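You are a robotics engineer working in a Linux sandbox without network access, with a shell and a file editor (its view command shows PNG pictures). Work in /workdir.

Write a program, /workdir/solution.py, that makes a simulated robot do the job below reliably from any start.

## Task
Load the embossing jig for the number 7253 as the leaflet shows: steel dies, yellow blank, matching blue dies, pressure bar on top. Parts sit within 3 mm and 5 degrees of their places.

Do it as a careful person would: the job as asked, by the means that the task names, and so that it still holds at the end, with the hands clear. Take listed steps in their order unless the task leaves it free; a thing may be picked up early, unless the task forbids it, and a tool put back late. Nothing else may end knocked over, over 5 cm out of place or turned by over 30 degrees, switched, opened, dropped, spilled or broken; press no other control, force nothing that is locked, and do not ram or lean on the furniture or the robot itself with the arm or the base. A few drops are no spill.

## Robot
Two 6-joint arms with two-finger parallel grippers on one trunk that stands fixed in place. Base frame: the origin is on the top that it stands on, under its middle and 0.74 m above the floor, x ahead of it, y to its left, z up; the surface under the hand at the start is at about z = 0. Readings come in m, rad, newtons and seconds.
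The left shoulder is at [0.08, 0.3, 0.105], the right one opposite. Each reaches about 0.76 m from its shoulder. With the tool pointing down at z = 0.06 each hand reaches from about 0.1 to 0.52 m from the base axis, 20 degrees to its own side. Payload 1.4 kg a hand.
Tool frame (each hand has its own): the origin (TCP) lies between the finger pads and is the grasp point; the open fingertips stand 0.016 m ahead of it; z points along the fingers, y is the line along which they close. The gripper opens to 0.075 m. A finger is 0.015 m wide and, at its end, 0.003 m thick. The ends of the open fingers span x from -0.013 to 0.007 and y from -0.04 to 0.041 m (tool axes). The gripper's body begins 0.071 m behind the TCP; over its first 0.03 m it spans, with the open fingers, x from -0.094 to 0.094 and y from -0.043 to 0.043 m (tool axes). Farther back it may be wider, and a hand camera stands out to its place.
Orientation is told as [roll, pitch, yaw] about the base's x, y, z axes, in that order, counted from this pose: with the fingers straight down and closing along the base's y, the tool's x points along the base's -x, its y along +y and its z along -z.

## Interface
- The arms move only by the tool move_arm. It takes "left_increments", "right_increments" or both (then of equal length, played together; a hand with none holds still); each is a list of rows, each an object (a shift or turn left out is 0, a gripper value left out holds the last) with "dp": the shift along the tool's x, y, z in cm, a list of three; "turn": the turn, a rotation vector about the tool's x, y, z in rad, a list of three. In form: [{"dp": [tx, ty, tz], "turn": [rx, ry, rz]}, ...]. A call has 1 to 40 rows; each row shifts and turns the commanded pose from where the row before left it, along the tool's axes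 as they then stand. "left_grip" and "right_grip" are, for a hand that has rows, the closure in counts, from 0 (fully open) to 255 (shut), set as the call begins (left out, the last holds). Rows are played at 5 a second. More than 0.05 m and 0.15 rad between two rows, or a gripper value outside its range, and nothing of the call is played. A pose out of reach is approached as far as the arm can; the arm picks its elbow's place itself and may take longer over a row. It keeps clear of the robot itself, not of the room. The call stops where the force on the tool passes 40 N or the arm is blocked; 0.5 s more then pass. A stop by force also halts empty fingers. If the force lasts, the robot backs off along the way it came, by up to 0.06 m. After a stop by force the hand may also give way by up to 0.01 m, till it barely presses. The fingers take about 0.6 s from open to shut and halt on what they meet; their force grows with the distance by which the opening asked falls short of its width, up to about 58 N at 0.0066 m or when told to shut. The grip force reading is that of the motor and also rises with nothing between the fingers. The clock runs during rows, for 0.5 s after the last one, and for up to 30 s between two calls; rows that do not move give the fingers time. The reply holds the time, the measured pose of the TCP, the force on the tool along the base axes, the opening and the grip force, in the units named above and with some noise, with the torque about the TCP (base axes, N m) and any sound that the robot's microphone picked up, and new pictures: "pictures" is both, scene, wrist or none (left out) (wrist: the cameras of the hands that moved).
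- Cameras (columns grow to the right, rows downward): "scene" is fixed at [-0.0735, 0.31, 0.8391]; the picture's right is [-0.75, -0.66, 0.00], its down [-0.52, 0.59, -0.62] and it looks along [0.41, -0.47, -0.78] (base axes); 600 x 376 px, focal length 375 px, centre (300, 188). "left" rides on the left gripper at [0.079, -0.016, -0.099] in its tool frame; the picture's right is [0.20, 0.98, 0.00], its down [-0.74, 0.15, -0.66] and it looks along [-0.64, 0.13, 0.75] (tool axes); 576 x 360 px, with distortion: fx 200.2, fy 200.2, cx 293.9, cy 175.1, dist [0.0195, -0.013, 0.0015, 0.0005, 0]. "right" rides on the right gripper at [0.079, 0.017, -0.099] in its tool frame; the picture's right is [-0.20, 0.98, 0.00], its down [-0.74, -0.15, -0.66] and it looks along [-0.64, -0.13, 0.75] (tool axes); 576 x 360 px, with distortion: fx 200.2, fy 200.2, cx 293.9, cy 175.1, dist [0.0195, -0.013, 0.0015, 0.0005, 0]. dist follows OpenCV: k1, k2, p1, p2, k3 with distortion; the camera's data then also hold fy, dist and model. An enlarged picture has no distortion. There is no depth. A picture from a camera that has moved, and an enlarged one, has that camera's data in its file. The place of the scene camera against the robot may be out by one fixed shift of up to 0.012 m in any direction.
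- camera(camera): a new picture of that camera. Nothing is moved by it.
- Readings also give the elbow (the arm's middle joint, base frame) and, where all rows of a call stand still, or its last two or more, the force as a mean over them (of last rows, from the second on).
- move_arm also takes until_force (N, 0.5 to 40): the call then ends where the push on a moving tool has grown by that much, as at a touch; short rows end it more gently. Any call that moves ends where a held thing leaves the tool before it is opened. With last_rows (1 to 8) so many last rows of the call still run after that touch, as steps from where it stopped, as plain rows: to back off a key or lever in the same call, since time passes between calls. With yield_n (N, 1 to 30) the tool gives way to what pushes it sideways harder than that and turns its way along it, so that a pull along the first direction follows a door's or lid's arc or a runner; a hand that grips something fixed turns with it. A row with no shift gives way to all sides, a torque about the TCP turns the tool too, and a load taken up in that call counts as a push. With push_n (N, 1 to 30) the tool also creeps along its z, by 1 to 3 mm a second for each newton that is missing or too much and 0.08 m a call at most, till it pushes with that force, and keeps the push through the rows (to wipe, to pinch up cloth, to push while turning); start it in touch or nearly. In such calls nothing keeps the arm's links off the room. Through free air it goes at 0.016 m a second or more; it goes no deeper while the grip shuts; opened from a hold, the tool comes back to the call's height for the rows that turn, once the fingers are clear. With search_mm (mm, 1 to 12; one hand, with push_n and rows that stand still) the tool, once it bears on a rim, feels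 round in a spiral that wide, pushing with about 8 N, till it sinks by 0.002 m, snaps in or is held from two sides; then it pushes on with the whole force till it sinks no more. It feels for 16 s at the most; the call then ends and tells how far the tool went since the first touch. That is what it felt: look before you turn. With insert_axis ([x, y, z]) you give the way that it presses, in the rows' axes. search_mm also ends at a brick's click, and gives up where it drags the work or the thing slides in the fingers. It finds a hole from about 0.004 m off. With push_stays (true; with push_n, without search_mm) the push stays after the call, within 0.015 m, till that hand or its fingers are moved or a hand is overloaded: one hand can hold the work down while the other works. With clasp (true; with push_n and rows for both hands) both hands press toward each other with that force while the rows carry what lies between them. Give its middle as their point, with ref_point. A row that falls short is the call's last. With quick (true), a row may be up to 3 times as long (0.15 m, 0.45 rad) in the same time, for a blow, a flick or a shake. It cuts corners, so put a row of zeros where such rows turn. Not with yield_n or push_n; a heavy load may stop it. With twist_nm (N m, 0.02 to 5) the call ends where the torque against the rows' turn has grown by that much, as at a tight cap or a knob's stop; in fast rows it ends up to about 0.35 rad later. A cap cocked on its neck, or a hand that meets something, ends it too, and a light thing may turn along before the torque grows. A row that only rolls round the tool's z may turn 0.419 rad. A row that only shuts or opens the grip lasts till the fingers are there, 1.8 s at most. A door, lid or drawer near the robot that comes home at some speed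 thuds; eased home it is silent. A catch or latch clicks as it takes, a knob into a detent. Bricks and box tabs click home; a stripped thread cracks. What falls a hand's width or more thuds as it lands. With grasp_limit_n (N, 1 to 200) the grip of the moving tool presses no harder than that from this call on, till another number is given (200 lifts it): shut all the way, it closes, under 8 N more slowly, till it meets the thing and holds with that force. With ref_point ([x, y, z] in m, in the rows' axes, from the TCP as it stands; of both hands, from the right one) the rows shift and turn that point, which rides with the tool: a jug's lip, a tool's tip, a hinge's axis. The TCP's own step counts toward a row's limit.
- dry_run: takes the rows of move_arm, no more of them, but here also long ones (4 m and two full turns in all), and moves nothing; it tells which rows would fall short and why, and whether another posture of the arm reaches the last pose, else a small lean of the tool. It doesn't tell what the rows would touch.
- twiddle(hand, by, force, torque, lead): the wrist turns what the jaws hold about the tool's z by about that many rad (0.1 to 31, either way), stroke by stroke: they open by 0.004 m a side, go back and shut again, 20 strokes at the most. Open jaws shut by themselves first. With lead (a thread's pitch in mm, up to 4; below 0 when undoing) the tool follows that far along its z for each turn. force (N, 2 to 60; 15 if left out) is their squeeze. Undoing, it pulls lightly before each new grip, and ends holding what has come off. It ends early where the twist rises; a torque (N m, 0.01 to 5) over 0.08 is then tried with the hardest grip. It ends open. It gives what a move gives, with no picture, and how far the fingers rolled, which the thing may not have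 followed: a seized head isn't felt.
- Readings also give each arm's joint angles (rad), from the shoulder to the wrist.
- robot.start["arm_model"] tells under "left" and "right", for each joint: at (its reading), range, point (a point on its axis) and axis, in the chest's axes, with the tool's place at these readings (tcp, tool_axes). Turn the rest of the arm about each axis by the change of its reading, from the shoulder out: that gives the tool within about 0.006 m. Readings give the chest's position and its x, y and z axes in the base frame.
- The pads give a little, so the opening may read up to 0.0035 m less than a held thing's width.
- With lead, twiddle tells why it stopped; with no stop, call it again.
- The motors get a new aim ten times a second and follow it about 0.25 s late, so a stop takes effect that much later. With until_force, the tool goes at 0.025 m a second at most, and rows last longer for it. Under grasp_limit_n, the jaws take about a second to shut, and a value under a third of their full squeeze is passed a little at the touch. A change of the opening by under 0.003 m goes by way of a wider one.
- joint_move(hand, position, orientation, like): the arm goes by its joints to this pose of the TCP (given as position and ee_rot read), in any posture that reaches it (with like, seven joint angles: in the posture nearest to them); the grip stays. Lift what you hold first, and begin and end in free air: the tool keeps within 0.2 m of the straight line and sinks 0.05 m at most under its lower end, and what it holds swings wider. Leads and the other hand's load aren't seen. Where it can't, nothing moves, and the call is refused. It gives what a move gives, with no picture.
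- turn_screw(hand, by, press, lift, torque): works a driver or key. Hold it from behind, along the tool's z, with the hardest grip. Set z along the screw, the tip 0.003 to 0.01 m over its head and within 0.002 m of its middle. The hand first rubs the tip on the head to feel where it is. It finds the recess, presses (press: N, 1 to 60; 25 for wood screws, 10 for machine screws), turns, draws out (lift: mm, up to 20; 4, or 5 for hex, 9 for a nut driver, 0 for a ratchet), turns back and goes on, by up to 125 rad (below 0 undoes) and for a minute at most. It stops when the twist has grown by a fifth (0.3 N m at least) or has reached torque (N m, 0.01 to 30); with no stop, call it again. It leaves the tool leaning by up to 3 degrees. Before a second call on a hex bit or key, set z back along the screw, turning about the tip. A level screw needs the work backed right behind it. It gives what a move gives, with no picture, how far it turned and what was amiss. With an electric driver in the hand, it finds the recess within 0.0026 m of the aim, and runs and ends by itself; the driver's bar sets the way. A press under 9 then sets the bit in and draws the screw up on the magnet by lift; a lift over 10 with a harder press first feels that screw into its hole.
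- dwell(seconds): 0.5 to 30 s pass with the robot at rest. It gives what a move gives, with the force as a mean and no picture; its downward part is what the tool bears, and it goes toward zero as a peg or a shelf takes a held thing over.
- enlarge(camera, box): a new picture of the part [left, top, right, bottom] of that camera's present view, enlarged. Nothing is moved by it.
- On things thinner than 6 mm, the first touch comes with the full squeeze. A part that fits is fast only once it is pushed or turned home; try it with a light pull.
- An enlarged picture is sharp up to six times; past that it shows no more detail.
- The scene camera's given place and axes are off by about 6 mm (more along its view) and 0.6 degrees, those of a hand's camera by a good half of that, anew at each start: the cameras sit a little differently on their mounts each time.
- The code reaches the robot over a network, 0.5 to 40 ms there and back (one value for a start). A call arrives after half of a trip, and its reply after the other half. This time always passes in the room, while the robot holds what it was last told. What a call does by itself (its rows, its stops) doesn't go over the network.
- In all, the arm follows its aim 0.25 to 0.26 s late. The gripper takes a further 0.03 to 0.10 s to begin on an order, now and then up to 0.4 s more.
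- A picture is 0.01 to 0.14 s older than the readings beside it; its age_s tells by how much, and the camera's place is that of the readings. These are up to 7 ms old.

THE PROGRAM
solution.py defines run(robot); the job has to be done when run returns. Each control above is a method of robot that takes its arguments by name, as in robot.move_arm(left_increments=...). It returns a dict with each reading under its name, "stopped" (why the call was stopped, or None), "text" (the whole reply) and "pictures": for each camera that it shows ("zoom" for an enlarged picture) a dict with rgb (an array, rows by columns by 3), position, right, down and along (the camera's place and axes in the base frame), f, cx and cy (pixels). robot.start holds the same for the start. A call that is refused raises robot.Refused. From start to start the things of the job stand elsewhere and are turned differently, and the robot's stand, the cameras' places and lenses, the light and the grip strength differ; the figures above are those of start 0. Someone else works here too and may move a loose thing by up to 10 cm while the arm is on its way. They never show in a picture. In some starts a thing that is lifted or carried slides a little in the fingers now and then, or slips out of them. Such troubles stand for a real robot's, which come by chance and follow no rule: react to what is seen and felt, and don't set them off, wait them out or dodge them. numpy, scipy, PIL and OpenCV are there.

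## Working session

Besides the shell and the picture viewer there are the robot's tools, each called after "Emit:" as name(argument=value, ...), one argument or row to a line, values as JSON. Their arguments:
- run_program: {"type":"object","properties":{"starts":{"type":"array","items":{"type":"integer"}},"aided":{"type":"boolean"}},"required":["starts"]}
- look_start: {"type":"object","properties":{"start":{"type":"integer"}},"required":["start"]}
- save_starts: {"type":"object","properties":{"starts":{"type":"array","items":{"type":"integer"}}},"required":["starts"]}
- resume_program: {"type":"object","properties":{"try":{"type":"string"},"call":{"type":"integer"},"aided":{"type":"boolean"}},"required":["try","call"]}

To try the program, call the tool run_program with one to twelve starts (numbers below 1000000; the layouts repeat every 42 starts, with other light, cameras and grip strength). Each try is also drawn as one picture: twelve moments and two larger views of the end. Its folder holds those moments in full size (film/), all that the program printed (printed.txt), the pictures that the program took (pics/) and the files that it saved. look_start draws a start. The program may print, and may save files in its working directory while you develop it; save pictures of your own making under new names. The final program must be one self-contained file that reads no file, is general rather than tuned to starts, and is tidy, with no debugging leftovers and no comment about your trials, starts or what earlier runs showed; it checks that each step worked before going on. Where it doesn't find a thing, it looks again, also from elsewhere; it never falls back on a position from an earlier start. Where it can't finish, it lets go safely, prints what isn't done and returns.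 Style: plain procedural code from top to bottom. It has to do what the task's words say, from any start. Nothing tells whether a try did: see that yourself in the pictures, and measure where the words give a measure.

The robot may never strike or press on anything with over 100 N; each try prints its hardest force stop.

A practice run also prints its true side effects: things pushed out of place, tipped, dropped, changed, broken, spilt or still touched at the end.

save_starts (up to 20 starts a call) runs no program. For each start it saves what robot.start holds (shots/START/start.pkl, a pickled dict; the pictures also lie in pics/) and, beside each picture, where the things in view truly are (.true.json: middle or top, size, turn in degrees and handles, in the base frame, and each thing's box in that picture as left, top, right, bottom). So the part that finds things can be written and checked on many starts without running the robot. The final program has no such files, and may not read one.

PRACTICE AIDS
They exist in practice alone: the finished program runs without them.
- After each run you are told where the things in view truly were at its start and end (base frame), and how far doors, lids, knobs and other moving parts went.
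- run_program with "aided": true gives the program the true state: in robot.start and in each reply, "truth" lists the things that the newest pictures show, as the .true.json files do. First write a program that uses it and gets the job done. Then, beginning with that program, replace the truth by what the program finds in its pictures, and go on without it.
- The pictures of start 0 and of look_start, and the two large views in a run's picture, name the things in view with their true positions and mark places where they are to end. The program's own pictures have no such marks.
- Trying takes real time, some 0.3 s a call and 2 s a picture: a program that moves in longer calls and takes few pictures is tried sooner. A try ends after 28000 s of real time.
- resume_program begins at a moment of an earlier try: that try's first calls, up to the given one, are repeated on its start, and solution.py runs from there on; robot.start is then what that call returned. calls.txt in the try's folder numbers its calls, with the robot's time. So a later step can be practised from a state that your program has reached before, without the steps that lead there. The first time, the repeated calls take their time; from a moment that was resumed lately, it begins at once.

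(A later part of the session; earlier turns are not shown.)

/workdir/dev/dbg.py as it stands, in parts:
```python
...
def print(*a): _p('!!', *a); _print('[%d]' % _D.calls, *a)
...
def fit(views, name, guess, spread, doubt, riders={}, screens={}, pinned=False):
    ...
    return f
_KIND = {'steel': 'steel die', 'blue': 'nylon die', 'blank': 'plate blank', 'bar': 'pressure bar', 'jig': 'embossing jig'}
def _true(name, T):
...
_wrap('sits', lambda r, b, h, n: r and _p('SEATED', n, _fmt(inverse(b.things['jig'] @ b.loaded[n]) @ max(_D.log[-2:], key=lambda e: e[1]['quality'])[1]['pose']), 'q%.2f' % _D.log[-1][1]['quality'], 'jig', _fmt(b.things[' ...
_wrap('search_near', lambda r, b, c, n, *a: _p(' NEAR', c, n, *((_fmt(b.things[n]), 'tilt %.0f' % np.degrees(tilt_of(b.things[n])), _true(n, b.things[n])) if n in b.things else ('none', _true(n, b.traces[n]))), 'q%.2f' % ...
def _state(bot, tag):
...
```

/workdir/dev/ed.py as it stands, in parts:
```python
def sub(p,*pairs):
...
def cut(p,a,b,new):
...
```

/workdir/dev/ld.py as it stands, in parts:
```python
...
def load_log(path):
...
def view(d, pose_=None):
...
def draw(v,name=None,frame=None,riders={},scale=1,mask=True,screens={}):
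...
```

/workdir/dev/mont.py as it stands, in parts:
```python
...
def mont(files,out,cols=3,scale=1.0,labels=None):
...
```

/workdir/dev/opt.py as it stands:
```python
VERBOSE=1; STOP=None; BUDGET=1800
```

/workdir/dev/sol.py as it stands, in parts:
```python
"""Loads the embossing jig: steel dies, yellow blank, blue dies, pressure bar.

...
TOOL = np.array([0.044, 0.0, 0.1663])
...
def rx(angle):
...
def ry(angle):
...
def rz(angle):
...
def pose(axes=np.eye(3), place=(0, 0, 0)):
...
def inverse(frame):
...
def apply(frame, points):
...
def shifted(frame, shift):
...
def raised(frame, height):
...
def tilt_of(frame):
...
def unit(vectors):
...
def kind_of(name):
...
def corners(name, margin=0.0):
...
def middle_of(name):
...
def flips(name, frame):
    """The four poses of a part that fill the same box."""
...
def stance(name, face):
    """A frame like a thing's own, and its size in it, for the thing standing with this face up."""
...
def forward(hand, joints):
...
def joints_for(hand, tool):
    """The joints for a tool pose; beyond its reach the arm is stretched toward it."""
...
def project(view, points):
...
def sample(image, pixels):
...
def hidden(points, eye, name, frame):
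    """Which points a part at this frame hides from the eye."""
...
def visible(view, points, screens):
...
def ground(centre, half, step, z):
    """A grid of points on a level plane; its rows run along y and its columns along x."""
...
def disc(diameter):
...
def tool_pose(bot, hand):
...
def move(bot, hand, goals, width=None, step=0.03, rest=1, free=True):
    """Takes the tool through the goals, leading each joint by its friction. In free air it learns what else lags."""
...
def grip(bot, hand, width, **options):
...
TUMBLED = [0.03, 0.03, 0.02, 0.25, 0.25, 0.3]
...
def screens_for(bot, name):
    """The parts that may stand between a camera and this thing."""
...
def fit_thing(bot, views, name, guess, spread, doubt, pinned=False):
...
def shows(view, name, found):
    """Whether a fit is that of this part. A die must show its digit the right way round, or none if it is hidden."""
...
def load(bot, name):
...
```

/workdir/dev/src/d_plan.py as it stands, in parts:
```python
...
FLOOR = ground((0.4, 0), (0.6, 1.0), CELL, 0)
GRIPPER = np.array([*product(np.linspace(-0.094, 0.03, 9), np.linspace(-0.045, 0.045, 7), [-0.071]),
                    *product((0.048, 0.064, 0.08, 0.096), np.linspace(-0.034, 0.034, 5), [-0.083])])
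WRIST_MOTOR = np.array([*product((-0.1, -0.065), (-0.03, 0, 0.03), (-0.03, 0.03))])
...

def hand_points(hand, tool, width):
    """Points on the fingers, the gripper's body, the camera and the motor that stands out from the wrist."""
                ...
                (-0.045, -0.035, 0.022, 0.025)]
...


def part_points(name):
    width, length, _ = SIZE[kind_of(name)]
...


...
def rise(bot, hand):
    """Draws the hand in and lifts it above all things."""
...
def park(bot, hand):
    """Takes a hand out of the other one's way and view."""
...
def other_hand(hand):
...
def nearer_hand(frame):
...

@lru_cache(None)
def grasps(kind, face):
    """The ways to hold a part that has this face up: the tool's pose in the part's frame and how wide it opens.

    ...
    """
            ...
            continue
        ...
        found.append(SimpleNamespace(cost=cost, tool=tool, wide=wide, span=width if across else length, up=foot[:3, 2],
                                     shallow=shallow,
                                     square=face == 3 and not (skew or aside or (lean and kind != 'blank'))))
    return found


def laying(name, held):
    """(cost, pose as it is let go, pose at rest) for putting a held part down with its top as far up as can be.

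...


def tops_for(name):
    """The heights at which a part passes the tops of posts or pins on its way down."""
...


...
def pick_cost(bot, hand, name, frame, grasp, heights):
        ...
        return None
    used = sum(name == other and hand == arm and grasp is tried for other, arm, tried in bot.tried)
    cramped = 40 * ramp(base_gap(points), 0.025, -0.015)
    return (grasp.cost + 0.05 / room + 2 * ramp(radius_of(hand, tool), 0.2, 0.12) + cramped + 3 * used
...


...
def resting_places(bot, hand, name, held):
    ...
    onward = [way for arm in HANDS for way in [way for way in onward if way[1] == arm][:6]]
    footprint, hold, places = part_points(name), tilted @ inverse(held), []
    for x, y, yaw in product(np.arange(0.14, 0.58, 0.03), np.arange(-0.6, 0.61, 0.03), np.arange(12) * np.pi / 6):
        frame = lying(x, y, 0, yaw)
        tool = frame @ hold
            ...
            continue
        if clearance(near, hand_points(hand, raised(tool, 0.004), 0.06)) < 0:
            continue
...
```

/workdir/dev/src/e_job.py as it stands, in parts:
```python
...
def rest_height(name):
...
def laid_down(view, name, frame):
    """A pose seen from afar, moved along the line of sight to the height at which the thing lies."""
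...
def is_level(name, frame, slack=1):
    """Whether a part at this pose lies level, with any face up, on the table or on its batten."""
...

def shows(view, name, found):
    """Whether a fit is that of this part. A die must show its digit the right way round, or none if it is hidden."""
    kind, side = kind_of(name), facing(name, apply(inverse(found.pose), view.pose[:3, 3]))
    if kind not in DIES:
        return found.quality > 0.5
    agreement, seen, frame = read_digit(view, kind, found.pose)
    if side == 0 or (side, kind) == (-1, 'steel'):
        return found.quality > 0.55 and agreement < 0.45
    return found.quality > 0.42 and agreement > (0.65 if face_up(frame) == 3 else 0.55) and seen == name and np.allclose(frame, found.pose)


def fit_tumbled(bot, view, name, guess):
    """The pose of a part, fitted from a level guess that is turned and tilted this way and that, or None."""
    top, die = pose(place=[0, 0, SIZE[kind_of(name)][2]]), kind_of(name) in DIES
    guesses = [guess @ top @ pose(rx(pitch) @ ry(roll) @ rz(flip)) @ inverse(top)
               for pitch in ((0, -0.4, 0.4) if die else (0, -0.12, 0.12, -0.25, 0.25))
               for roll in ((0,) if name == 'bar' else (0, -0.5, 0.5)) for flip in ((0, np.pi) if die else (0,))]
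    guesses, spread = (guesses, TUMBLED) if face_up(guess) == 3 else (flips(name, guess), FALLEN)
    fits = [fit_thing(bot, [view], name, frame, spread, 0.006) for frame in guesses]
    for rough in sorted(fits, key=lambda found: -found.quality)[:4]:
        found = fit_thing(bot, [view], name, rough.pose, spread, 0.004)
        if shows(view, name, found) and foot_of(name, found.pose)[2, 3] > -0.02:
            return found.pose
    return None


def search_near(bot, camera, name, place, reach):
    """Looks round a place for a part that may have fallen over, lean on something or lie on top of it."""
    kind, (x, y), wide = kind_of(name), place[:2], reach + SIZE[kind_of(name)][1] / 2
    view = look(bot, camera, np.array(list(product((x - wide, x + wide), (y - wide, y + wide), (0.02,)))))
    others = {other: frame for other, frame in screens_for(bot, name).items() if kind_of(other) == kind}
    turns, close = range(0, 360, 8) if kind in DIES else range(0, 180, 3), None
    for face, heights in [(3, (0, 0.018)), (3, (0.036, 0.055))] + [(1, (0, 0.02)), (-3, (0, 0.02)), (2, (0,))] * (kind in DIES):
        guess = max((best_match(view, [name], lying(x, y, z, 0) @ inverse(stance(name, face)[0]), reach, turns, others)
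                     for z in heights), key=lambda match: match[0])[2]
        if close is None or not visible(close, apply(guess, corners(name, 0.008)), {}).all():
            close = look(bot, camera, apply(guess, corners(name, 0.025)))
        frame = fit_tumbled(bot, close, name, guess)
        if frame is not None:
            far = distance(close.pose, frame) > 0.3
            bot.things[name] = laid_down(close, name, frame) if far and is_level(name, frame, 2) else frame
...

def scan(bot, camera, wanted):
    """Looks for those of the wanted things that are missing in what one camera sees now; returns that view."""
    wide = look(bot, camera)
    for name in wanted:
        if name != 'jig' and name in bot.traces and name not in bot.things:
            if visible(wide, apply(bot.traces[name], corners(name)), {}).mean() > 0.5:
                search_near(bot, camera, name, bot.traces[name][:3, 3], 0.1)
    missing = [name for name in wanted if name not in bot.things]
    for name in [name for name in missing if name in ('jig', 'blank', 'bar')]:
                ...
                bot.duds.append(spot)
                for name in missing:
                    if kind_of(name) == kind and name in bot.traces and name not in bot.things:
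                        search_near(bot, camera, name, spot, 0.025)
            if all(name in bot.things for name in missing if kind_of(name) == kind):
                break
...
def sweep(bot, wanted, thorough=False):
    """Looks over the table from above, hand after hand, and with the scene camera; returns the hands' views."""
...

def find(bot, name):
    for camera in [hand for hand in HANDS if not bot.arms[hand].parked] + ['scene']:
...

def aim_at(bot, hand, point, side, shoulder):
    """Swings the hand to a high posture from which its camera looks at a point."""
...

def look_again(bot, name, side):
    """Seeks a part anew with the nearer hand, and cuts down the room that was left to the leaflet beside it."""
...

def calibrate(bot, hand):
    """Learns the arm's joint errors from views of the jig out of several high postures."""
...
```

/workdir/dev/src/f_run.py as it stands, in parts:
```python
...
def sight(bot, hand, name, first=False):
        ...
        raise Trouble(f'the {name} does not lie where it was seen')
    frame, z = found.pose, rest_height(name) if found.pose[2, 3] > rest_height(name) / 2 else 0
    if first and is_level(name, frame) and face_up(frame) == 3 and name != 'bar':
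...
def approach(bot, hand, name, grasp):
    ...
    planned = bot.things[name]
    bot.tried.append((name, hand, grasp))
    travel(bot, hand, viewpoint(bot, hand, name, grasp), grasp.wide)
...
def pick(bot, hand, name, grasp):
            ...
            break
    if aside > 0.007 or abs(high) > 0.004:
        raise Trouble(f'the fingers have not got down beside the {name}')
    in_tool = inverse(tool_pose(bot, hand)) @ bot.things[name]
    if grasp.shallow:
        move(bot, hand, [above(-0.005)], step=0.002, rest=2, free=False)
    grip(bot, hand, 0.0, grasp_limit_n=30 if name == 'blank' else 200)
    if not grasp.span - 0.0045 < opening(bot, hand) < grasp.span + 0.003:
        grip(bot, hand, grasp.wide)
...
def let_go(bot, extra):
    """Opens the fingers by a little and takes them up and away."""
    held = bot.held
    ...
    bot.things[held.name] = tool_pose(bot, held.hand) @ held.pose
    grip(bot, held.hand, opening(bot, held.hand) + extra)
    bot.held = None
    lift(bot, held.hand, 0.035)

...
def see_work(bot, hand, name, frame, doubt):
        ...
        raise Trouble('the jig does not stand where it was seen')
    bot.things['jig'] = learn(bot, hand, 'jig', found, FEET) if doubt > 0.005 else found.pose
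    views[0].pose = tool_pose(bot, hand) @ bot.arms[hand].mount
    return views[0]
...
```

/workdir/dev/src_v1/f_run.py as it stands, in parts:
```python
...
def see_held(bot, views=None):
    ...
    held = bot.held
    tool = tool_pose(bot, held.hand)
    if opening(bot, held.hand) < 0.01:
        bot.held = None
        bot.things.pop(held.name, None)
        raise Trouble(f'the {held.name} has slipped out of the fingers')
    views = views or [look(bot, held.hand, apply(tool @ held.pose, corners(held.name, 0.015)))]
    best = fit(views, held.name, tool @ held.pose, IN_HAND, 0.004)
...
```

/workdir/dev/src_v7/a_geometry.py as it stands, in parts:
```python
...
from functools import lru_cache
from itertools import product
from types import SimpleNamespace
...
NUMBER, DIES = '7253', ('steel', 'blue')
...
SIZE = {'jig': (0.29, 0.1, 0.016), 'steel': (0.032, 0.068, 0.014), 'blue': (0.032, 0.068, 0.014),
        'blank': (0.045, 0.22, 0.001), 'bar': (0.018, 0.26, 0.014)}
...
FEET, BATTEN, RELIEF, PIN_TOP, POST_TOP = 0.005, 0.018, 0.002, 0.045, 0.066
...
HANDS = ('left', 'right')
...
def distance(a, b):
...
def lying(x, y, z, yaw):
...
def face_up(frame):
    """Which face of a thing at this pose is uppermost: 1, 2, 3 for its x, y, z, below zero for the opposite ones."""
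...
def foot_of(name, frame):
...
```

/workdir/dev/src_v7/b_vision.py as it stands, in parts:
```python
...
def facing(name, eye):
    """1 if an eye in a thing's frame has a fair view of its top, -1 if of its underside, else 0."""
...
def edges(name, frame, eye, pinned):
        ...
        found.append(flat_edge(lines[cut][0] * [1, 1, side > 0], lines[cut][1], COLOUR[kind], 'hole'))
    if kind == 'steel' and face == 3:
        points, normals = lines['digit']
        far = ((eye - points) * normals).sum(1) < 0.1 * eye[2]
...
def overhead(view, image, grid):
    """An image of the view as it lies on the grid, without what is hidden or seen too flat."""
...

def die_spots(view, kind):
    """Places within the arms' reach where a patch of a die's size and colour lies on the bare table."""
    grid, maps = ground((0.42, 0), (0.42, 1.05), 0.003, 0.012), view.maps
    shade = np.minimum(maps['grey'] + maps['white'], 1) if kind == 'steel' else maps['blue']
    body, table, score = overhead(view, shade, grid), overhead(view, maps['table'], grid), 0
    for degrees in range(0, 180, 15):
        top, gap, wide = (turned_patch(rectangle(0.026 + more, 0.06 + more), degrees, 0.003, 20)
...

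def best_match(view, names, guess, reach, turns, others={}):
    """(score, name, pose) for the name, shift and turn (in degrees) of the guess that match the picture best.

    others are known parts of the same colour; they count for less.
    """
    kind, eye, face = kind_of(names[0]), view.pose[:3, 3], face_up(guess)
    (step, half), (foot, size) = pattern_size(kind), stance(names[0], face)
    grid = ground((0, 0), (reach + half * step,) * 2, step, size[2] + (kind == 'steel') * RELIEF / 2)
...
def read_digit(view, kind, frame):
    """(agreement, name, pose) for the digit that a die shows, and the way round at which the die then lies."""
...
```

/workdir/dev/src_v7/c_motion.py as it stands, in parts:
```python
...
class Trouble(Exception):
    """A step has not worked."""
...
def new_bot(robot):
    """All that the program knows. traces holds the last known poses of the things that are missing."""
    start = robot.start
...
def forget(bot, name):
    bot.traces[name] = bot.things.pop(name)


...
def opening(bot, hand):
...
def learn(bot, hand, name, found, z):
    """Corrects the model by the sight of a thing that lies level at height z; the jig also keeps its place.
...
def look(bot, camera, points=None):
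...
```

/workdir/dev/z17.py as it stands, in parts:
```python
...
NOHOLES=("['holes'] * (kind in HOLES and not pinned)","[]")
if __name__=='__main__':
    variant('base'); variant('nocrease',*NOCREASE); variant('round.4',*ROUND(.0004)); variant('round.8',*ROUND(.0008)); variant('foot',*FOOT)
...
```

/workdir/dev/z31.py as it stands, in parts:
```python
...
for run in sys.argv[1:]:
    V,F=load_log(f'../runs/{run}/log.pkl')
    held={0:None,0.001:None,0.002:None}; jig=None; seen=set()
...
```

View /workdir/dev/o1.png

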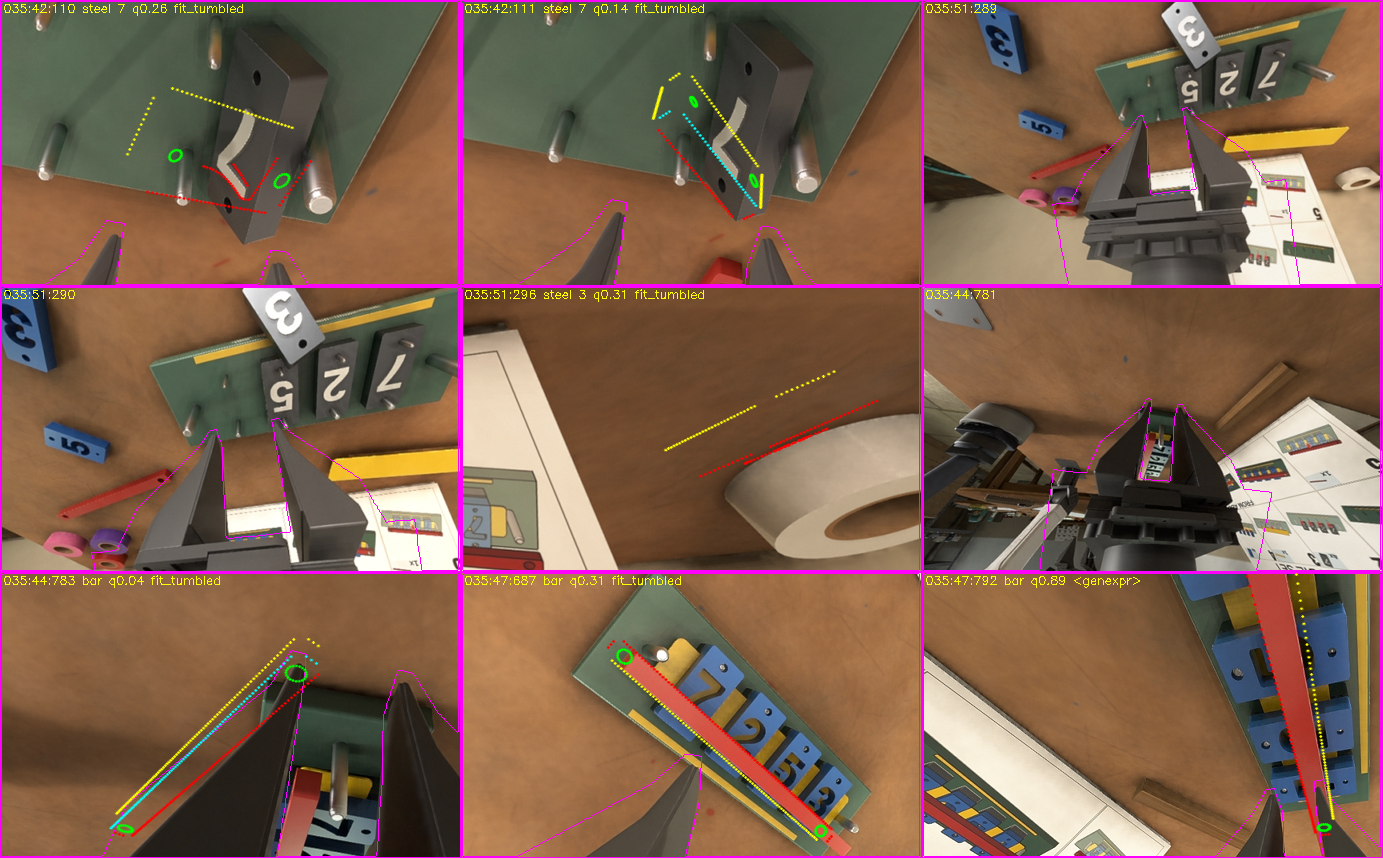

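```bash
cd /workdir/dev; cat > tum.py <<'EOF'
from ld import *
import time
def grain(image, floor):
    """The edges of a colour image as two maps, which hold their strength and their doubled direction."""
    slope = sum((cv2.Sobel(layer, -1, 1, 0) + 1j * cv2.Sobel(layer, -1, 0, 1)) ** 2 for layer in cv2.split(image))
    slope /= abs(slope) + (8 * floor) ** 2
    return np.float32(np.dstack([slope.real, slope.imag]))

def any_tilt(view, name, place, reach, others, count=24, WC=0.5):
    step, half, eye = 0.0015, 30, view.pose[:3, 3]
    ray = unit(place - eye); right = unit(np.cross(view.pose[:3, 1], ray))
    plane = SimpleNamespace(pose=pose(np.c_[right, np.cross(ray, right), ray], eye), f=np.linalg.norm(place - eye) / step, centre=half)
    grid = apply(plane.pose, ground((0, 0), (reach + half * step,) * 2, step, np.linalg.norm(place - eye)))
    pixels = project(view, grid); blur = max(0.4 * view.f / plane.f, 0.3)
    clear = cv2.erode(sample(view.clear, pixels), disc(3))
    colour = view.maps['blue'] if kind_of(name) == 'blue' else np.minimum(view.maps['grey'] + view.maps['white'], 1)
    body = sample(colour, pixels) * clear
    for other, frame in others.items():
        if kind_of(other) == kind_of(name):
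            body[hidden(2 * grid.reshape(-1, 3) - eye, eye, other, frame).reshape(body.shape)] *= 0.6
    lines = grain(np.log(sample(cv2.GaussianBlur(view.rgb, (0, 0), blur), pixels) + 20), 0.06) * (clear * cv2.dilate(body, disc(5)))[..., None]
    image = np.dstack([cv2.GaussianBlur(lines, (0, 0), 0.8), body]); ranked = []
    box = corners(name) - middle_of(name)[:3, 3]
    for yaw, pitch, roll in product(np.arange(18) * np.pi / 18, (0, 0.3, -0.3, 0.65, -0.65), np.arange(8) * np.pi / 8):
        axes = rz(yaw) @ rx(pitch) @ ry(roll)
        faces = [cv2.fillConvexPoly(np.zeros((2 * half + 1,) * 2, np.uint8), cv2.convexHull(np.int32(16 * project(plane, place + box[box[:, axis] * (ray @ axes[:, axis]) < 0] @ axes.T))), 255, cv2.LINE_AA, 4) for axis in range(3)]
        faces = np.float32(np.dstack(faces)) / 255
        shape = np.minimum(faces.sum(2), 1); ring = cv2.dilate(shape, disc(7)) - shape
        edge = grain(faces, 0.3)
        template = np.dstack([edge / np.linalg.norm(edge, axis=2).sum(), WC * (shape / shape.sum() - 0.5 * ring / ring.sum())])
        match = cv2.matchTemplate(image, template, cv2.TM_CCORR)
        ranked.append((match.max(), pose(axes, grid[half:-half, half:-half].reshape(-1, 3)[match.argmax()]) @ inverse(middle_of(name))))
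    return sorted(ranked, key=lambda r: -r[0])[:count]

def truth_of(d, name, near):
    t=d['truth']; t=t.get('things') if isinstance(t,dict) else t
    c=[x for x in t or [] if x['name']=={'steel':'steel die','blue':'nylon die'}[kind_of(name)]]
    return min(c,key=lambda x:np.linalg.norm(np.array(x['centre'])-near),default=None)
if __name__=='__main__':
    import sys
    from mont import mont
    ims=[];lab=[]
    for run,name,near,ids in (('035_start42','steel 7',[.325,-.044,.039],None),('035_start51','steel 3',[.285,-.048,.027],None)):
        V,F=load_log(f'../runs/{run}/log.pkl'); d,c=pickle.load(open(f'../runs/{run}/state_{name.replace(" ","")}.pkl','rb')); bot=SimpleNamespace(**d); bot.things.pop(name)
        near=np.array(near); n=0; last=None
        for i,dd in V.items():
            if i<c+25: continue
            vv=SimpleNamespace(pose=dd['pose'],f=dd['f'],centre=dd['centre']); px=project(vv,near); sc=dd['f']/np.linalg.norm(dd['pose'][:3,3]-near)/1000
            if not(60<px[0]<516 and 50<px[1]<310) or sc<1.0 or (last is not None and np.allclose(last,dd['pose'])): continue
            v=view(dd)
            if not visible(v,near[None],{})[0]: continue
            last=dd['pose']; t=time.time()
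            R=any_tilt(v,name,near*[1,1,0]+[0.03,-0.03,0.03],0.1,screens_for(bot,name)); t1=time.time()-t
            fs=[(fit_thing(bot,[v],name,fl,TUMBLED,0.004),k) for k,(s,g) in enumerate(R) for fl in flips(name,g)]
            f,k=max(fs,key=lambda f:f[0].quality)
            print(run,i,dd['camera'],'sc%.1f'%sc,'t %.1f %.1f'%(t1,time.time()-t),'top %.2f'%R[0][0],1000*((R[0][1]@middle_of(name))[:3,3]-near),'| k',k,'q%.2f'%f.quality,shows(v,name,f),1000*((f.pose@middle_of(name))[:3,3]-near),'tilt %.0f'%np.degrees(tilt_of(f.pose)))
            ims.append(draw(v,name,f.pose,scale=0.6)); lab.append(str(i)); n+=1
            if n>5: break
    mont(ims,'o1.png',4,1,lab)
EOF
python tum.py
```

```text
035_start42 109 left sc1.5 t 3.0 5.1 top 0.68 [ 19.2  -9.7 -26.7] | k 5 q0.89 False [ 2.3 -2.9 -1.3] tilt 119
035_start42 115 scene sc1.2 t 3.0 4.7 top 0.70 [  2.6 -11.6 -36.1] | k 4 q0.58 True [  22.  -104.8   17.6] tilt 91
035_start51 291 right sc3.0 t 2.9 5.4 top 0.71 [ 1.9  1.3 -5.3] | k 0 q0.95 True [ 2.8 -0.  -2.2] tilt 33
035_start51 301 scene sc1.2 t 3.1 4.9 top 0.77 [ 29.2 -58.9 -11.7] | k 8 q0.75 True [-15.8  25.4   9.3] tilt 88
```

View /workdir/dev/o1.png

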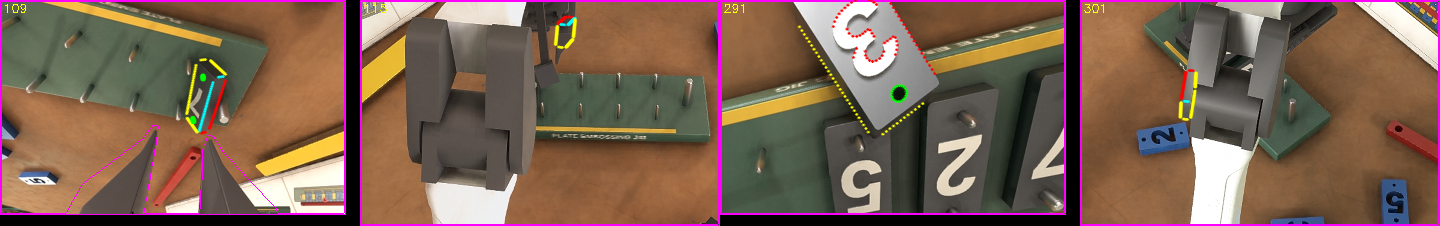

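```bash
cd /workdir/dev; cp -r src src_v8; python - <<'EOF'
from ed import *
# ---- vision
sub('src/b_vision.py', "    if kind == 'steel' and face == 3:\n", "    if kind == 'steel' and (face == 3 or side > 0):\n",
'''@lru_cache(None)
def marking(name):''', '''def grain(image, faint):
    """The edges in a colour image as two maps, which hold their strength and their doubled direction."""
    slope = sum((cv2.Sobel(layer, -1, 1, 0) + 1j * cv2.Sobel(layer, -1, 0, 1)) ** 2 for layer in cv2.split(image))
    slope /= abs(slope) + (8 * faint) ** 2
    return np.float32(np.dstack([slope.real, slope.imag]))


def box_pattern(screen, place, box, axes):
    """The grain and the shape of a box that is turned so, as an eye that looks straight at it sees it."""
    faces = np.zeros((3, 2 * screen.centre + 1, 2 * screen.centre + 1), np.uint8)
    for face, sides, away in zip(faces, box.T, screen.pose[:3, 2] @ axes):
        pixels = project(screen, place + box[sides * away <= 0] @ axes.T)
        cv2.fillConvexPoly(face, cv2.convexHull(np.int32(16 * pixels)), 255, cv2.LINE_AA, 4)
    lines, shape = grain(np.dstack(faces) / 255, 0.3), np.minimum(faces.sum(0) / 255, 1)
    ring = cv2.dilate(shape, disc(7)) - shape
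    return np.float32(np.dstack([lines / np.linalg.norm(lines, axis=2).sum(),
                                 0.5 * shape / shape.sum() - 0.25 * ring / ring.sum()]))


def tumbled_dies(view, name, place, reach, others):
    """Poses of any tilt near a place at which a die's box matches the picture; others are known dies like it."""
    step, half, eye = 0.0015, 30, view.pose[:3, 3]
    ray, depth = unit(place - eye), np.linalg.norm(place - eye)
    right = unit(np.cross(view.pose[:3, 1], ray))
    screen = SimpleNamespace(pose=pose(np.c_[right, np.cross(ray, right), ray], eye), f=depth / step, centre=half)
    grid = apply(screen.pose, ground((0, 0), (reach + half * step,) * 2, step, depth))
    pixels, points = project(view, grid), grid[half:-half, half:-half].reshape(-1, 3)
    clear = cv2.erode(sample(view.clear, pixels), disc(3))
    body = sample(die_shade(view, kind_of(name)), pixels) * clear
    for other, frame in others.items():
        body[hidden(2 * grid.reshape(-1, 3) - eye, eye, other, frame).reshape(body.shape)] *= 0.5
    light = np.log(sample(cv2.GaussianBlur(view.rgb, (0, 0), 0.3 + 0.3 * view.f / screen.f), pixels) + 20)
    lines = grain(light, 0.06) * (clear * cv2.dilate(body, disc(5)))[..., None]
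    image, ranked = np.dstack([cv2.GaussianBlur(lines, (0, 0), 0.8), body]), []
    for yaw, pitch, roll in product(np.arange(18) * np.pi / 18, (0, 0.3, -0.3, 0.65, -0.65, 1.4), np.arange(8) * np.pi / 8):
        axes = rz(yaw) @ rx(pitch) @ ry(roll)
        match = cv2.matchTemplate(image, box_pattern(screen, place, corners(name) - middle_of(name)[:3, 3], axes),
                                  cv2.TM_CCORR)
        ranked.append((match.max(), pose(axes, points[match.argmax()])))
    found = []
    for _, frame in sorted(ranked, key=lambda entry: -entry[0])[:300]:
        if sum(distance(frame, other) < 0.015 for other in found) < 8:
            found.append(frame)
    return [flip for frame in found[:28] for flip in flips(name, frame @ inverse(middle_of(name)))]


def tumbled_strips(view, name, place, reach):
    """Poses near a place for the blank or the bar: its best match at several heights, tilted this way and that."""
    level = [best_match(view, [name], lying(*place[:2], z, 0), reach, range(0, 180, 3)) for z in (0, 0.018, 0.036, 0.055)]
    rolls = (0, np.pi / 2) if name == 'bar' else (0, -0.5, 0.5)
    return [frame @ middle_of(name) @ pose(rx(pitch) @ ry(roll)) @ inverse(middle_of(name))
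            for _, _, frame in sorted(level, key=lambda match: -match[0])[:3]
            for pitch, roll in product((0, -0.12, 0.12, -0.25, 0.25), rolls)]


@lru_cache(None)
def marking(name):''',
'''def die_spots(view, kind):''', '''def die_shade(view, kind):
    return np.minimum(view.maps['grey'] + view.maps['white'], 1) if kind == 'steel' else view.maps['blue']


def die_spots(view, kind):''',
'''    grid, maps = ground((0.42, 0), (0.42, 1.05), 0.003, 0.012), view.maps
    shade = np.minimum(maps['grey'] + maps['white'], 1) if kind == 'steel' else maps['blue']
    body, table, score = overhead(view, shade, grid), overhead(view, maps['table'], grid), 0
''', '''    grid = ground((0.42, 0), (0.42, 1.05), 0.003, 0.012)
    body, table, score = overhead(view, die_shade(view, kind), grid), overhead(view, view.maps['table'], grid), 0
''',
'''def best_match(view, names, guess, reach, turns, others={}):
    """(score, name, pose) for the name, shift and turn (in degrees) of the guess that match the picture best.

    others are known parts of the same colour; they count for less.
    """
    kind, eye, face = kind_of(names[0]), view.pose[:3, 3], face_up(guess)
''', '''def best_match(view, names, guess, reach, turns):
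    """(score, name, pose) for the name, shift and turn (in degrees) of the guess that match the picture best."""
    kind, face = kind_of(names[0]), face_up(guess)
''', '''    for other, frame in others.items():
        body[hidden(2 * world.reshape(-1, 3) - eye, eye, other, frame).reshape(body.shape)] *= 0.4
''', '')
# ---- search
cut('src/e_job.py', 'def shows(view, name, found):', 'def scan(bot, camera, wanted):', '''def shows(view, name, found):
    """Whether a fit is that of this part. A die must show its digit the right way round, or none if it is hidden."""
    kind, side = kind_of(name), facing(name, apply(inverse(found.pose), view.pose[:3, 3]))
    if kind not in DIES:
        return found.quality > 0.5 and (name == 'blank' or found.ends > 0.35)
    agreement, seen, frame = read_digit(view, kind, found.pose)
    if side == 0 or (side, kind) == (-1, 'steel'):
        return found.quality > 0.6 and agreement < 0.45
    return (found.quality > 0.42 and agreement > (0.65 if face_up(frame) == 3 else 0.55) and seen == name
            and np.allclose(frame, found.pose))


def search_near(bot, hand, name, place, reach):
    """Looks round a place for a part that may have fallen over, lean on something or lie on top of it."""
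    kind, (x, y), wide = kind_of(name), place[:2], reach + SIZE[kind_of(name)][1] / 2
    view = look(bot, hand, np.array(list(product((x - wide, x + wide), (y - wide, y + wide), (0.02,)))))
    others = {other: frame for other, frame in screens_for(bot, name).items() if kind_of(other) == kind}
    guesses = (tumbled_dies(view, name, np.array([x, y, 0.025]), reach, others) if kind in DIES
               else tumbled_strips(view, name, place, reach))
    fits = [fit_thing(bot, [view], name, guess, TUMBLED, 0.005) for guess in guesses]
    for _ in range(3):
        fits = sorted((found for found in fits if found.quality > 0.35), key=merit, reverse=True)
        if not fits:
            return
        middle = fits[0].pose @ middle_of(name)
        close = look(bot, hand, apply(fits[0].pose, corners(name, 0.025)))
        near = [distance(found.pose @ middle_of(name), middle) < 0.03 for found in fits]
        finer = [fit_thing(bot, [close], name, found.pose, TUMBLED, 0.004) for found in list(compress(fits, near))[:16]]
        for found in sorted(finer, key=merit, reverse=True):
            if -0.02 < foot_of(name, found.pose)[2, 3] < 0.09 and shows(close, name, found):
                far = distance(close.pose, found.pose) > 0.3 and is_level(name, found.pose, 2)
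                bot.things[name] = laid_down(close, name, found.pose) if far else found.pose
                return
        fits = list(compress(fits, np.logical_not(near)))


def merit(found):
    return found.quality + 0.3 * found.ends


''')
sub('src/e_job.py', '''    wide = look(bot, camera)
    for name in wanted:
        if name != 'jig' and name in bot.traces and name not in bot.things:
            if visible(wide, apply(bot.traces[name], corners(name)), {}).mean() > 0.5:
                search_near(bot, camera, name, bot.traces[name][:3, 3], 0.1)
''', '''    wide = look(bot, camera)
    lost = [name for name in wanted if name != 'jig' and name in bot.traces and camera in HANDS]
    for name in lost:
        if name not in bot.things and visible(wide, apply(bot.traces[name], corners(name)), {}).mean() > 0.5:
            search_near(bot, camera, name, bot.traces[name][:3, 3], 0.1)
''', '''                for name in missing:
                    if kind_of(name) == kind and name in bot.traces and name not in bot.things:
                        search_near(bot, camera, name, spot, 0.025)
''', '''                for name in lost:
                    if name not in bot.things and distance(bot.traces[name], pose(place=spot)) < 0.3:
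                        search_near(bot, camera, name, spot, 0.025)
''')
cut('src/e_job.py', 'def find(bot, name):', 'def aim_at(', '')
cut('src/e_job.py', 'def look_again(bot, name, side):', 'def calibrate(', '''def look_from_above(bot, name, frame, side):
    """Looks for a thing at this pose with the nearer hand."""
    hand = nearer_hand(frame)
    park(bot, other_hand(hand))
    rise(bot, hand)
    aim_at(bot, hand, frame[:3, 3], side, 0.0)
    scan(bot, hand, [name])


def find(bot, name):
    """Seeks a missing thing from where the hands are, then over its last known place, then all over the table."""
    for hand in HANDS:
        if name not in bot.things and not bot.arms[hand].parked:
            scan(bot, hand, [name])
    for side in (1, -1):
        if name not in bot.things and name in bot.traces:
            look_from_above(bot, name, bot.traces[name], side)
    if name not in bot.things:
        scan(bot, 'scene', [name])
    if name not in bot.things:
        sweep(bot, [name])
    if name not in bot.things:
        raise Trouble(f'the {name} is nowhere to be seen')


def look_again(bot, name, side):
    """Measures a part anew, and cuts down the room that was left to the leaflet beside it."""
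    frame = bot.things[name]
    near = (np.linalg.norm(FLOOR - frame[:3, 3], axis=2) < 0.2) & (FLOOR[..., 0] > 0.2)
    bot.floor[near & (0.03 < bot.floor) & (bot.floor < 0.28)] *= 0.8
    forget(bot, name)
    look_from_above(bot, name, frame, side)


''')
sub('src/a_geometry.py', 'from itertools import product', 'from itertools import compress, product')
sub('src/c_motion.py', '''    bot.traces[name] = bot.things.pop(name)
''', '''    bot.traces.setdefault(name, bot.things.pop(name))
''', "traces holds the last known poses of the things that are missing.", "traces holds the poses at which things were last seen for sure.")
sub('src/f_run.py', '''    frame, z = found.pose, rest_height(name) if''', '''    bot.traces.pop(name, None)
    frame, z = found.pose, rest_height(name) if''',
"    if not grasp.span - 0.0045 < opening(bot, hand) < grasp.span + 0.003:", "    if not -min(0.0045, grasp.span / 6) < opening(bot, hand) - grasp.span < 0.003:",
'''    bot.things['jig'] = learn(bot, hand, 'jig', found, FEET) if doubt > 0.005 else found.pose
''', '''    bot.traces.pop('jig', None)
    bot.things['jig'] = learn(bot, hand, 'jig', found, FEET) if doubt > 0.005 else found.pose
''')
EOF
./build.sh dbg.py opt.py; sed -n '/^def grasps/,/^def tops_for/p' src/d_plan.py | head -5; grep -n "LOAD blank" -A75 ../runs/035_start43/dbg.txt | grep -v "anchor\|dry" | cut -c1-170 | sed -n 8,60p
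```

```text
def grasps(kind, face):
    """The ways to hold a part that has this face up: the tool's pose in the part's frame and how wide it opens.

    The blank is held off its middle, so that the camera sees its end, and the bar tilted so that it sees a hole.
    A snug grasp opens less, for narrow places; a shallow one takes the blank from the bare table.
74-[300  326] DROP blank [396.5  21.   83.7] r[-0.2 -0.1] y165.9
75-[301  327] !! Test drop.
76-[302  328] !! The blank has slipped out of the fingers.
78-[307  334]  NEAR left blank [434.9  57.7  -0.4] r[-0.4  0.2] y167.4 tilt 0 TRUE[433 57 z0 y-102 t0] q0.99
79-[308  335] GRASP blank left cost 0.4 span 45 z-axis [  0.   17.4 -98.5] at [434.9  57.7  -0.4] r[-0.4  0.2] y167.4
80-[310  338]  sight [434.6  59.3  -0.8] r[0. 0.] y167.6 TRUE[433 57 z0 y-102 t0] tool [ -1.2 -82.5  86.6] q1.00
81-[312  340]  sight [433.9  57.3  -0.7] r[0. 0.] y167.4 TRUE[433 57 z0 y-102 t0] tool [  0.4 -56.6  49. ] q1.00
82-[316  342]  sight [433.9  57.1  -0.7] r[0. 0.] y167.4 TRUE[433 57 z0 y-102 t0] tool [  1.8 -53.8  32.9] q1.00
83-[321  345]  sight [434.3  58.1  -1.8] r[0. 0.] y167.5 TRUE[433 57 z0 y-102 t0] tool [ -1.  -53.   29.8] q1.00
85-[327  349]  sight [434.5  58.5  -2. ] r[0. 0.] y167.6 TRUE[433 57 z0 y-102 t0] tool [ -1.8 -52.9  30. ] q1.00
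87-[333  354]  sight [434.4  58.7  -2.1] r[0. 0.] y167.6 TRUE[433 57 z0 y-102 t0] tool [ -2.4 -52.9  29.9] q1.00
88-[333  354] !! The fingers have not got down beside the blank.
90-[336  356] GRASP blank left cost 1.5 span 45 z-axis [  0.   34.2 -94. ] at [434.4  58.7  -2.1] r[0. 0.] y167.6
91-[338  359]  sight [434.9  59.2  -0.3] r[0. 0.] y167.6 TRUE[433 57 z0 y-102 t0] tool [  0.8 -96.2  82.2] q1.00
92-[340  361]  sight [434.1  57.1  -0.9] r[0. 0.] y167.4 TRUE[433 57 z0 y-102 t0] tool [  0.5 -57.5  53.8] q1.00
93-[346  365]  sight [434.2  57.6  -0.9] r[0. 0.] y167.5 TRUE[433 57 z0 y-102 t0] tool [ -0.7 -54.8  32.6] q1.00
94-[351  369]  sight [434.   57.3  -2.1] r[0. 0.] y167.4 TRUE[433 57 z0 y-102 t0] tool [ -1.5 -54.5  30.5] q1.00
96-[357  374]  sight [434.6  59.3  -2.6] r[0. 0.] y167.6 TRUE[433 57 z0 y-102 t0] tool [ -2.2 -53.8  30.4] q1.00
98-[363  380]  sight [434.6  59.2  -2.5] r[0. 0.] y167.6 TRUE[433 57 z0 y-102 t0] tool [ -2.9 -54.2  30.4] q1.00
99-[363  380] !! The fingers have not got down beside the blank.
101-[366  383] GRASP blank left cost 0.0 span 45 z-axis [   0.    0. -100.] at [434.6  59.2  -2.5] r[0. 0.] y167.6
102-[368  386]  sight [433.7  58.1  -0.2] r[0. 0.] y167.4 TRUE[433 57 z0 y-102 t0] tool [ -1.3 -69.9  86.4] q1.00
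103-[370  388]  sight [434.   57.3  -0.4] r[0. 0.] y167.3 TRUE[433 57 z0 y-102 t0] tool [  1.8 -54.   50.2] q1.00
104-[375  392]  sight [434.2  57.9  -0.1] r[0. 0.] y167.4 TRUE[433 57 z0 y-102 t0] tool [ -0.5 -51.2  32.9] q1.00
105-[379  395]  sight [434.2  57.8  -0.5] r[0. 0.] y167.4 TRUE[433 57 z0 y-102 t0] tool [ -0.1 -53.3  21.9] q1.00
106-[382  398]  sight [434.5  57.7  -0.8] r[0. 0.] y167.6 TRUE[433 57 z0 y-102 t0] tool [ -0.2 -53.4  21.8] q1.00
107-[385  401]  sight [433.9  57.2  -1.2] r[0. 0.] y167.4 TRUE[433 57 z0 y-102 t0] tool [ -0.2 -53.4  21.7] q1.00
108-[385  401] !! The fingers have not got down beside the blank.
109-[387  403] GRASP blank left cost 2.8 span 45 z-axis [  0.   46.9 -88.3] at [433.9  57.2  -1.2] r[0. 0.] y167.4
110-[389  405]  sight [434.6  59.4  -0.9] r[0. 0.] y167.7 TRUE[433 57 z0 y-102 t0] tool [   0.3 -104.4   73.2] q1.00
111-[391  407]  sight [434.4  57.2  -0.7] r[0. 0.] y167.5 TRUE[433 57 z0 y-102 t0] tool [ -0.3 -58.3  45.7] q1.00
112-[395  409]  sight [434.2  57.1  -0.8] r[0. 0.] y167.5 TRUE[433 57 z0 y-102 t0] tool [  0.2 -55.   31. ] q1.00
113-[400  412]  sight [435.1  58.   -1. ] r[0. 0.] y167.6 TRUE[433 57 z0 y-102 t0] tool [  0.5 -54.9  15.5] q1.00
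114-[402  413]  sight [434.9  57.8  -1.4] r[0. 0.] y167.5 TRUE[433 57 z0 y-102 t0] tool [  0.7 -54.9  14.4] q1.00
115-[406  417]  held [-38.6   0.2  44.5] n [-57.  -0. -82.] True w43.6
116-[408  423] MOVE stopped in row 12 (left hand): the held thing left the tool; the commanded pose is now the measured one ['stopped in row 12 (left hand): the held thin
117-[408  423] !! The left arm was stopped: stopped in row 12 (left hand): the held thing left the tool; the commanded pose is now the measured one.
118-[409  424] !! The blank has slipped out of the fingers.
119-[412  428]  NEAR left blank [416.8  76.   21.4] r[0.8 3.8] y31.6 tilt 4 TRUE[414 74 z14 y-58 t4] q1.00
122-[417  433] GRASP blank right cost 3.5 span 45 z-axis [  9.8  34.2 -93.5] at [416.8  76.   21.4] r[0.8 3.8] y31.6
123-[420  439]  sight [416.7  71.7  19.1] r[1.4 4.4] y31.6 TRUE[414 74 z14 y-58 t4] tool [-40.5 -98.2  78.6] q0.98
124-[422  441]  sight [415.3  73.8  19.5] r[1.5 4.3] y31.7 TRUE[414 74 z14 y-58 t4] tool [  0.8 -64.   45.4] q1.00
125-[425  442]  sight [415.3  73.8  19.9] r[1.6 4.1] y31.7 TRUE[414 74 z14 y-58 t4] tool [ -0.8 -54.7  25.3] q1.00
127-[430  445]  sight [414.9  73.8  19.5] r[1.5 4.2] y31.8 TRUE[414 74 z14 y-58 t4] tool [ -2.  -55.5  10.8] q1.00
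128-[432  446]  sight [415.1  73.7  19.5] r[1.4 4.3] y31.9 TRUE[414 74 z14 y-58 t4] tool [  1.7 -52.8  12.1] q1.00
129-[434  448]  sight [416.   73.2  19.8] r[1.6 4.3] y31.7 TRUE[414 74 z14 y-58 t4] tool [ -2.9 -53.8   4.4] q1.00
130-[436  451] MOVE stopped in row 8 (right hand): the held thing left the tool; the commanded pose is now the measured one ['stopped in row 8 (right hand): the held thin
131-[436  451] !! The right arm was stopped: stopped in row 8 (right hand): the held thing left the tool; the commanded pose is now the measured one.
132-[437  452] !! The blank has slipped out of the fingers.
134-[442  458]  NEAR right blank [419.8  73.9  19.9] r[1.4 4.2] y35.8 tilt 4 TRUE[416 76 z14 y-54 t4] q0.99
135-[443  458] GRASP blank right cost 4.4 span 45 z-axis [ 20.5  17.4 -96.3] at [419.8  73.9  19.9] r[1.4 4.2] y35.8
136-[445  460]  sight [419.9  73.6  19.9] r[1.4 3.9] y35.7 TRUE[416 76 z14 y-54 t4] tool [ -3.2 -81.4  82.8] q0.96
137-[447  462]  sight [417.6  75.9  20. ] r[1.7 3.7] y36.0 TRUE[416 76 z14 y-54 t4] tool [ -2.3 -59.   34.7] q1.00
```

```bash
cd /workdir/dev; python - <<'EOF'
from ed import *
cut('src/d_plan.py', 'def hand_points(hand, tool, width):', 'def part_points(', '''def finger_points(width):
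    sections = [(0.013, -0.006, 0.003, 0.003), (0.0, -0.013, 0.009, 0.007), (-0.02, -0.02, 0.015, 0.014),
                (-0.045, -0.035, 0.022, 0.025)]
    return [(x, side * (width / 2 + y), z) for z, back, front, thick in sections
            for side in (-1, 1) for x in (back, (back + front) / 2, front) for y in (0, thick)]


def hand_points(hand, tool, width):
    """Points on the fingers, the gripper's body, the camera and the motor that stands out from the wrist."""
    wrist = forward(hand, joints_for(hand, tool) * [1, 1, 1, 1, 0, 0])
    return np.vstack([apply(tool, finger_points(width)), apply(tool, GRIPPER), apply(wrist, WRIST_MOTOR - TOOL)])


''')
cut('src/d_plan.py', 'def laying(name, held):', 'def tops_for(', '''def span_of(name, held):
    return SIZE[kind_of(name)][abs(held[1, :3]).argmax()]


def touching_down(name, held, frame):
    """A held part's pose, moved so that it is over the origin and that it or the fingers touch the table."""
    box, fingers = apply(frame, corners(name)), apply(frame @ inverse(held), finger_points(span_of(name, held)))
    return shifted(frame, -np.r_[box.mean(0)[:2], min(box[:, 2].min(), fingers[:, 2].min() - 0.002)])


def laying(name, held):
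    """(cost, pose as it is let go, pose at rest) for putting a held part down with its top as far up as can be.

    A part that was found on its side is tilted till it falls flat; a die found upside down is stood on its side.
    """
    if name == 'bar' and abs(held[1, 2]) > 0.7:
        return 0, touching_down(name, held, pose(ry(0.7 * np.sign(held[2, 0])))), np.eye(4)
    for cost, face, slack in ((0, 3, 0.87), (15, 1, 0.28), (15, -1, 0.28), (30, -3, 0.3), (30, 2, 0.1), (30, -2, 0.1)):
        rest = inverse(stance(name, face)[0])
        tool = rest @ inverse(held)
        pitch = np.arctan2(tool[2, 0], -tool[2, 2])
        excess = pitch - np.clip(pitch, -0.72, 0.72)
        if abs(tool[2, 1]) < 0.4 and abs(excess) < slack:
            cost += 8 * abs(excess) * (1 + 4 * (face != 3))
            return cost, touching_down(name, held, tool @ pose(ry(-excess)) @ held), rest
    return 60, np.eye(4), np.eye(4)


''')
sub('src/d_plan.py', "hand_points(hand, raised(tool, 0.004), 0.06)) < 0:", "hand_points(hand, raised(tool, 0.004), width)) < 0:",
"    footprint, hold, places = part_points(name), tilted @ inverse(held), []\n", "    footprint, hold, places = part_points(name), tilted @ inverse(held), []\n    width = span_of(name, held) + 0.026 * (1 - abs(hold[2, 1]))\n",
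"                                     shallow=shallow,\n", "                                     shallow=shallow, spot=(quarter % 2 if die else quarter, skew, shift, snug),\n")
sub('src/f_run.py', '''    grip(bot, held.hand, opening(bot, held.hand) + extra)
    bot.held = None
''', '''    tool = tool_pose(bot, held.hand)
    grip(bot, held.hand, opening(bot, held.hand) + extra * (1 - abs(tool[2, 1])))
    bot.held = None
    if abs(tool[2, 1]) > 0.5:
        move(bot, held.hand, [shifted(tool, -0.025 * tool[:3, 2])], step=0.005)
''', '''    """Opens the fingers by a little and takes them up and away."""''', '''    """Opens the fingers by a little and takes them up and away; a finger that is under the part is drawn out first."""''',
'''    if aside > 0.007 or abs(high) > 0.004:
''', '''    if aside > 0.007 or abs(high) > 0.004:
        bot.tried += [(name, hand, other) for other in grasps(kind_of(name), face_up(bot.things[name]))
                      if other.spot == grasp.spot]
''')
sub('src/d_plan.py', "    used = sum(name == other and hand == arm and grasp is tried for other, arm, tried in bot.tried)\n", "    used = bot.tried.count((name, hand, id(grasp)))\n")
sub('src/f_run.py', "bot.tried.append((name, hand, grasp))", "bot.tried.append((name, hand, id(grasp)))", "[(name, hand, other) for other in", "[(name, hand, id(other)) for other in")
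EOF
./build.sh dbg.py opt.py; cat > z34.py <<'EOF'
from ld import *
import glob
out=[]
for p in sorted(glob.glob('../runs/03[0245]_start*/log.pkl')):
    V,F=load_log(p); done=set()
    fs=[f for f in F if f['name']=='bar' and f['by']=='sight' and f['doubt']>0.006]
    for i in sorted({f['views'][0] for f in fs}):
        f=max((f for f in fs if f['views'][0]==i),key=lambda f:f['quality'])
        r=fit([view(V[i],f['poses'][0])],'bar',f['guess'],f['spread'],f['doubt'],{},f['screens'])
        out.append('%s:%s:%d q%.2f e%.2f'%(p[8:11],p.split('start')[1][:-8],i,r.quality,r.ends))
print('; '.join(out))
EOF
python z34.py
```

```text
030:13:694 q0.80 e0.54; 030:14:579 q0.87 e0.65; 030:18:504 q0.98 e0.86; 030:22:658 q0.98 e0.84; 030:23:538 q0.96 e0.82; 030:24:616 q0.97 e0.84; 030:26:638 q0.97 e0.82; 030:28:509 q0.98 e0.74; 030:9:578 q0.91 e0.61; 032:0:563 q0.98 e0.84; 032:1:491 q0.89 e0.61; 032:19:676 q0.87 e0.53; 032:2:594 q0.98 e0.84; 032:21:894 q0.97 e0.79; 032:29:593 q0.85 e0.54; 032:3:641 q0.97 e0.82; 032:31:539 q0.89 e0.61; 032:4:544 q0.98 e0.84; 032:5:481 q0.98 e0.84; 034:10:617 q0.99 e0.93; 034:11:731 q0.98 e0.84; 034:11:805 q0.75 e0.39; 034:12:609 q0.97 e0.82; 034:15:470 q0.98 e0.86; 034:16:554 q0.89 e0.65; 034:17:665 q0.88 e0.65; 034:17:701 q0.97 e0.82; 034:20:778 q0.93 e0.84; 034:25:742 q0.97 e0.82; 034:30:557 q0.97 e0.82; 034:6:568 q0.96 e0.77; 034:7:606 q0.94 e0.74; 034:7:632 q0.95 e0.79; 034:8:633 q0.88 e0.51; 035:27:575 q0.97 e0.88; 035:27:606 q0.73 e0.32; 035:43:866 q0.89 e0.68; 035:43:911 q0.96 e0.74; 035:44:748 q0.89 e0.61; 035:44:779 q0.03 e0.03; 035:44:813 q0.98 e0.50; 035:44:816 q0.68 e0.50; 035:44:819 q0.33 e0.02; 035:44:974 q0.33 e0.18; 035:45:630 q0.93 e0.67; 035:45:657 q0.89 e0.51; 035:46:678 q0.84 e0.58; 035:46:712 q0.66 e0.39; 035:46:716 q0.92 e0.50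; 035:46:757 q0.91 e0.72; 035:47:650 q0.95 e0.82; 035:47:693 q0.55 e0.23; 035:47:698 q0.45 e0.02; 035:47:705 q0.48 e0.24; 035:47:712 q0.64 e0.33; 035:47:739 q0.53 e0.03
```

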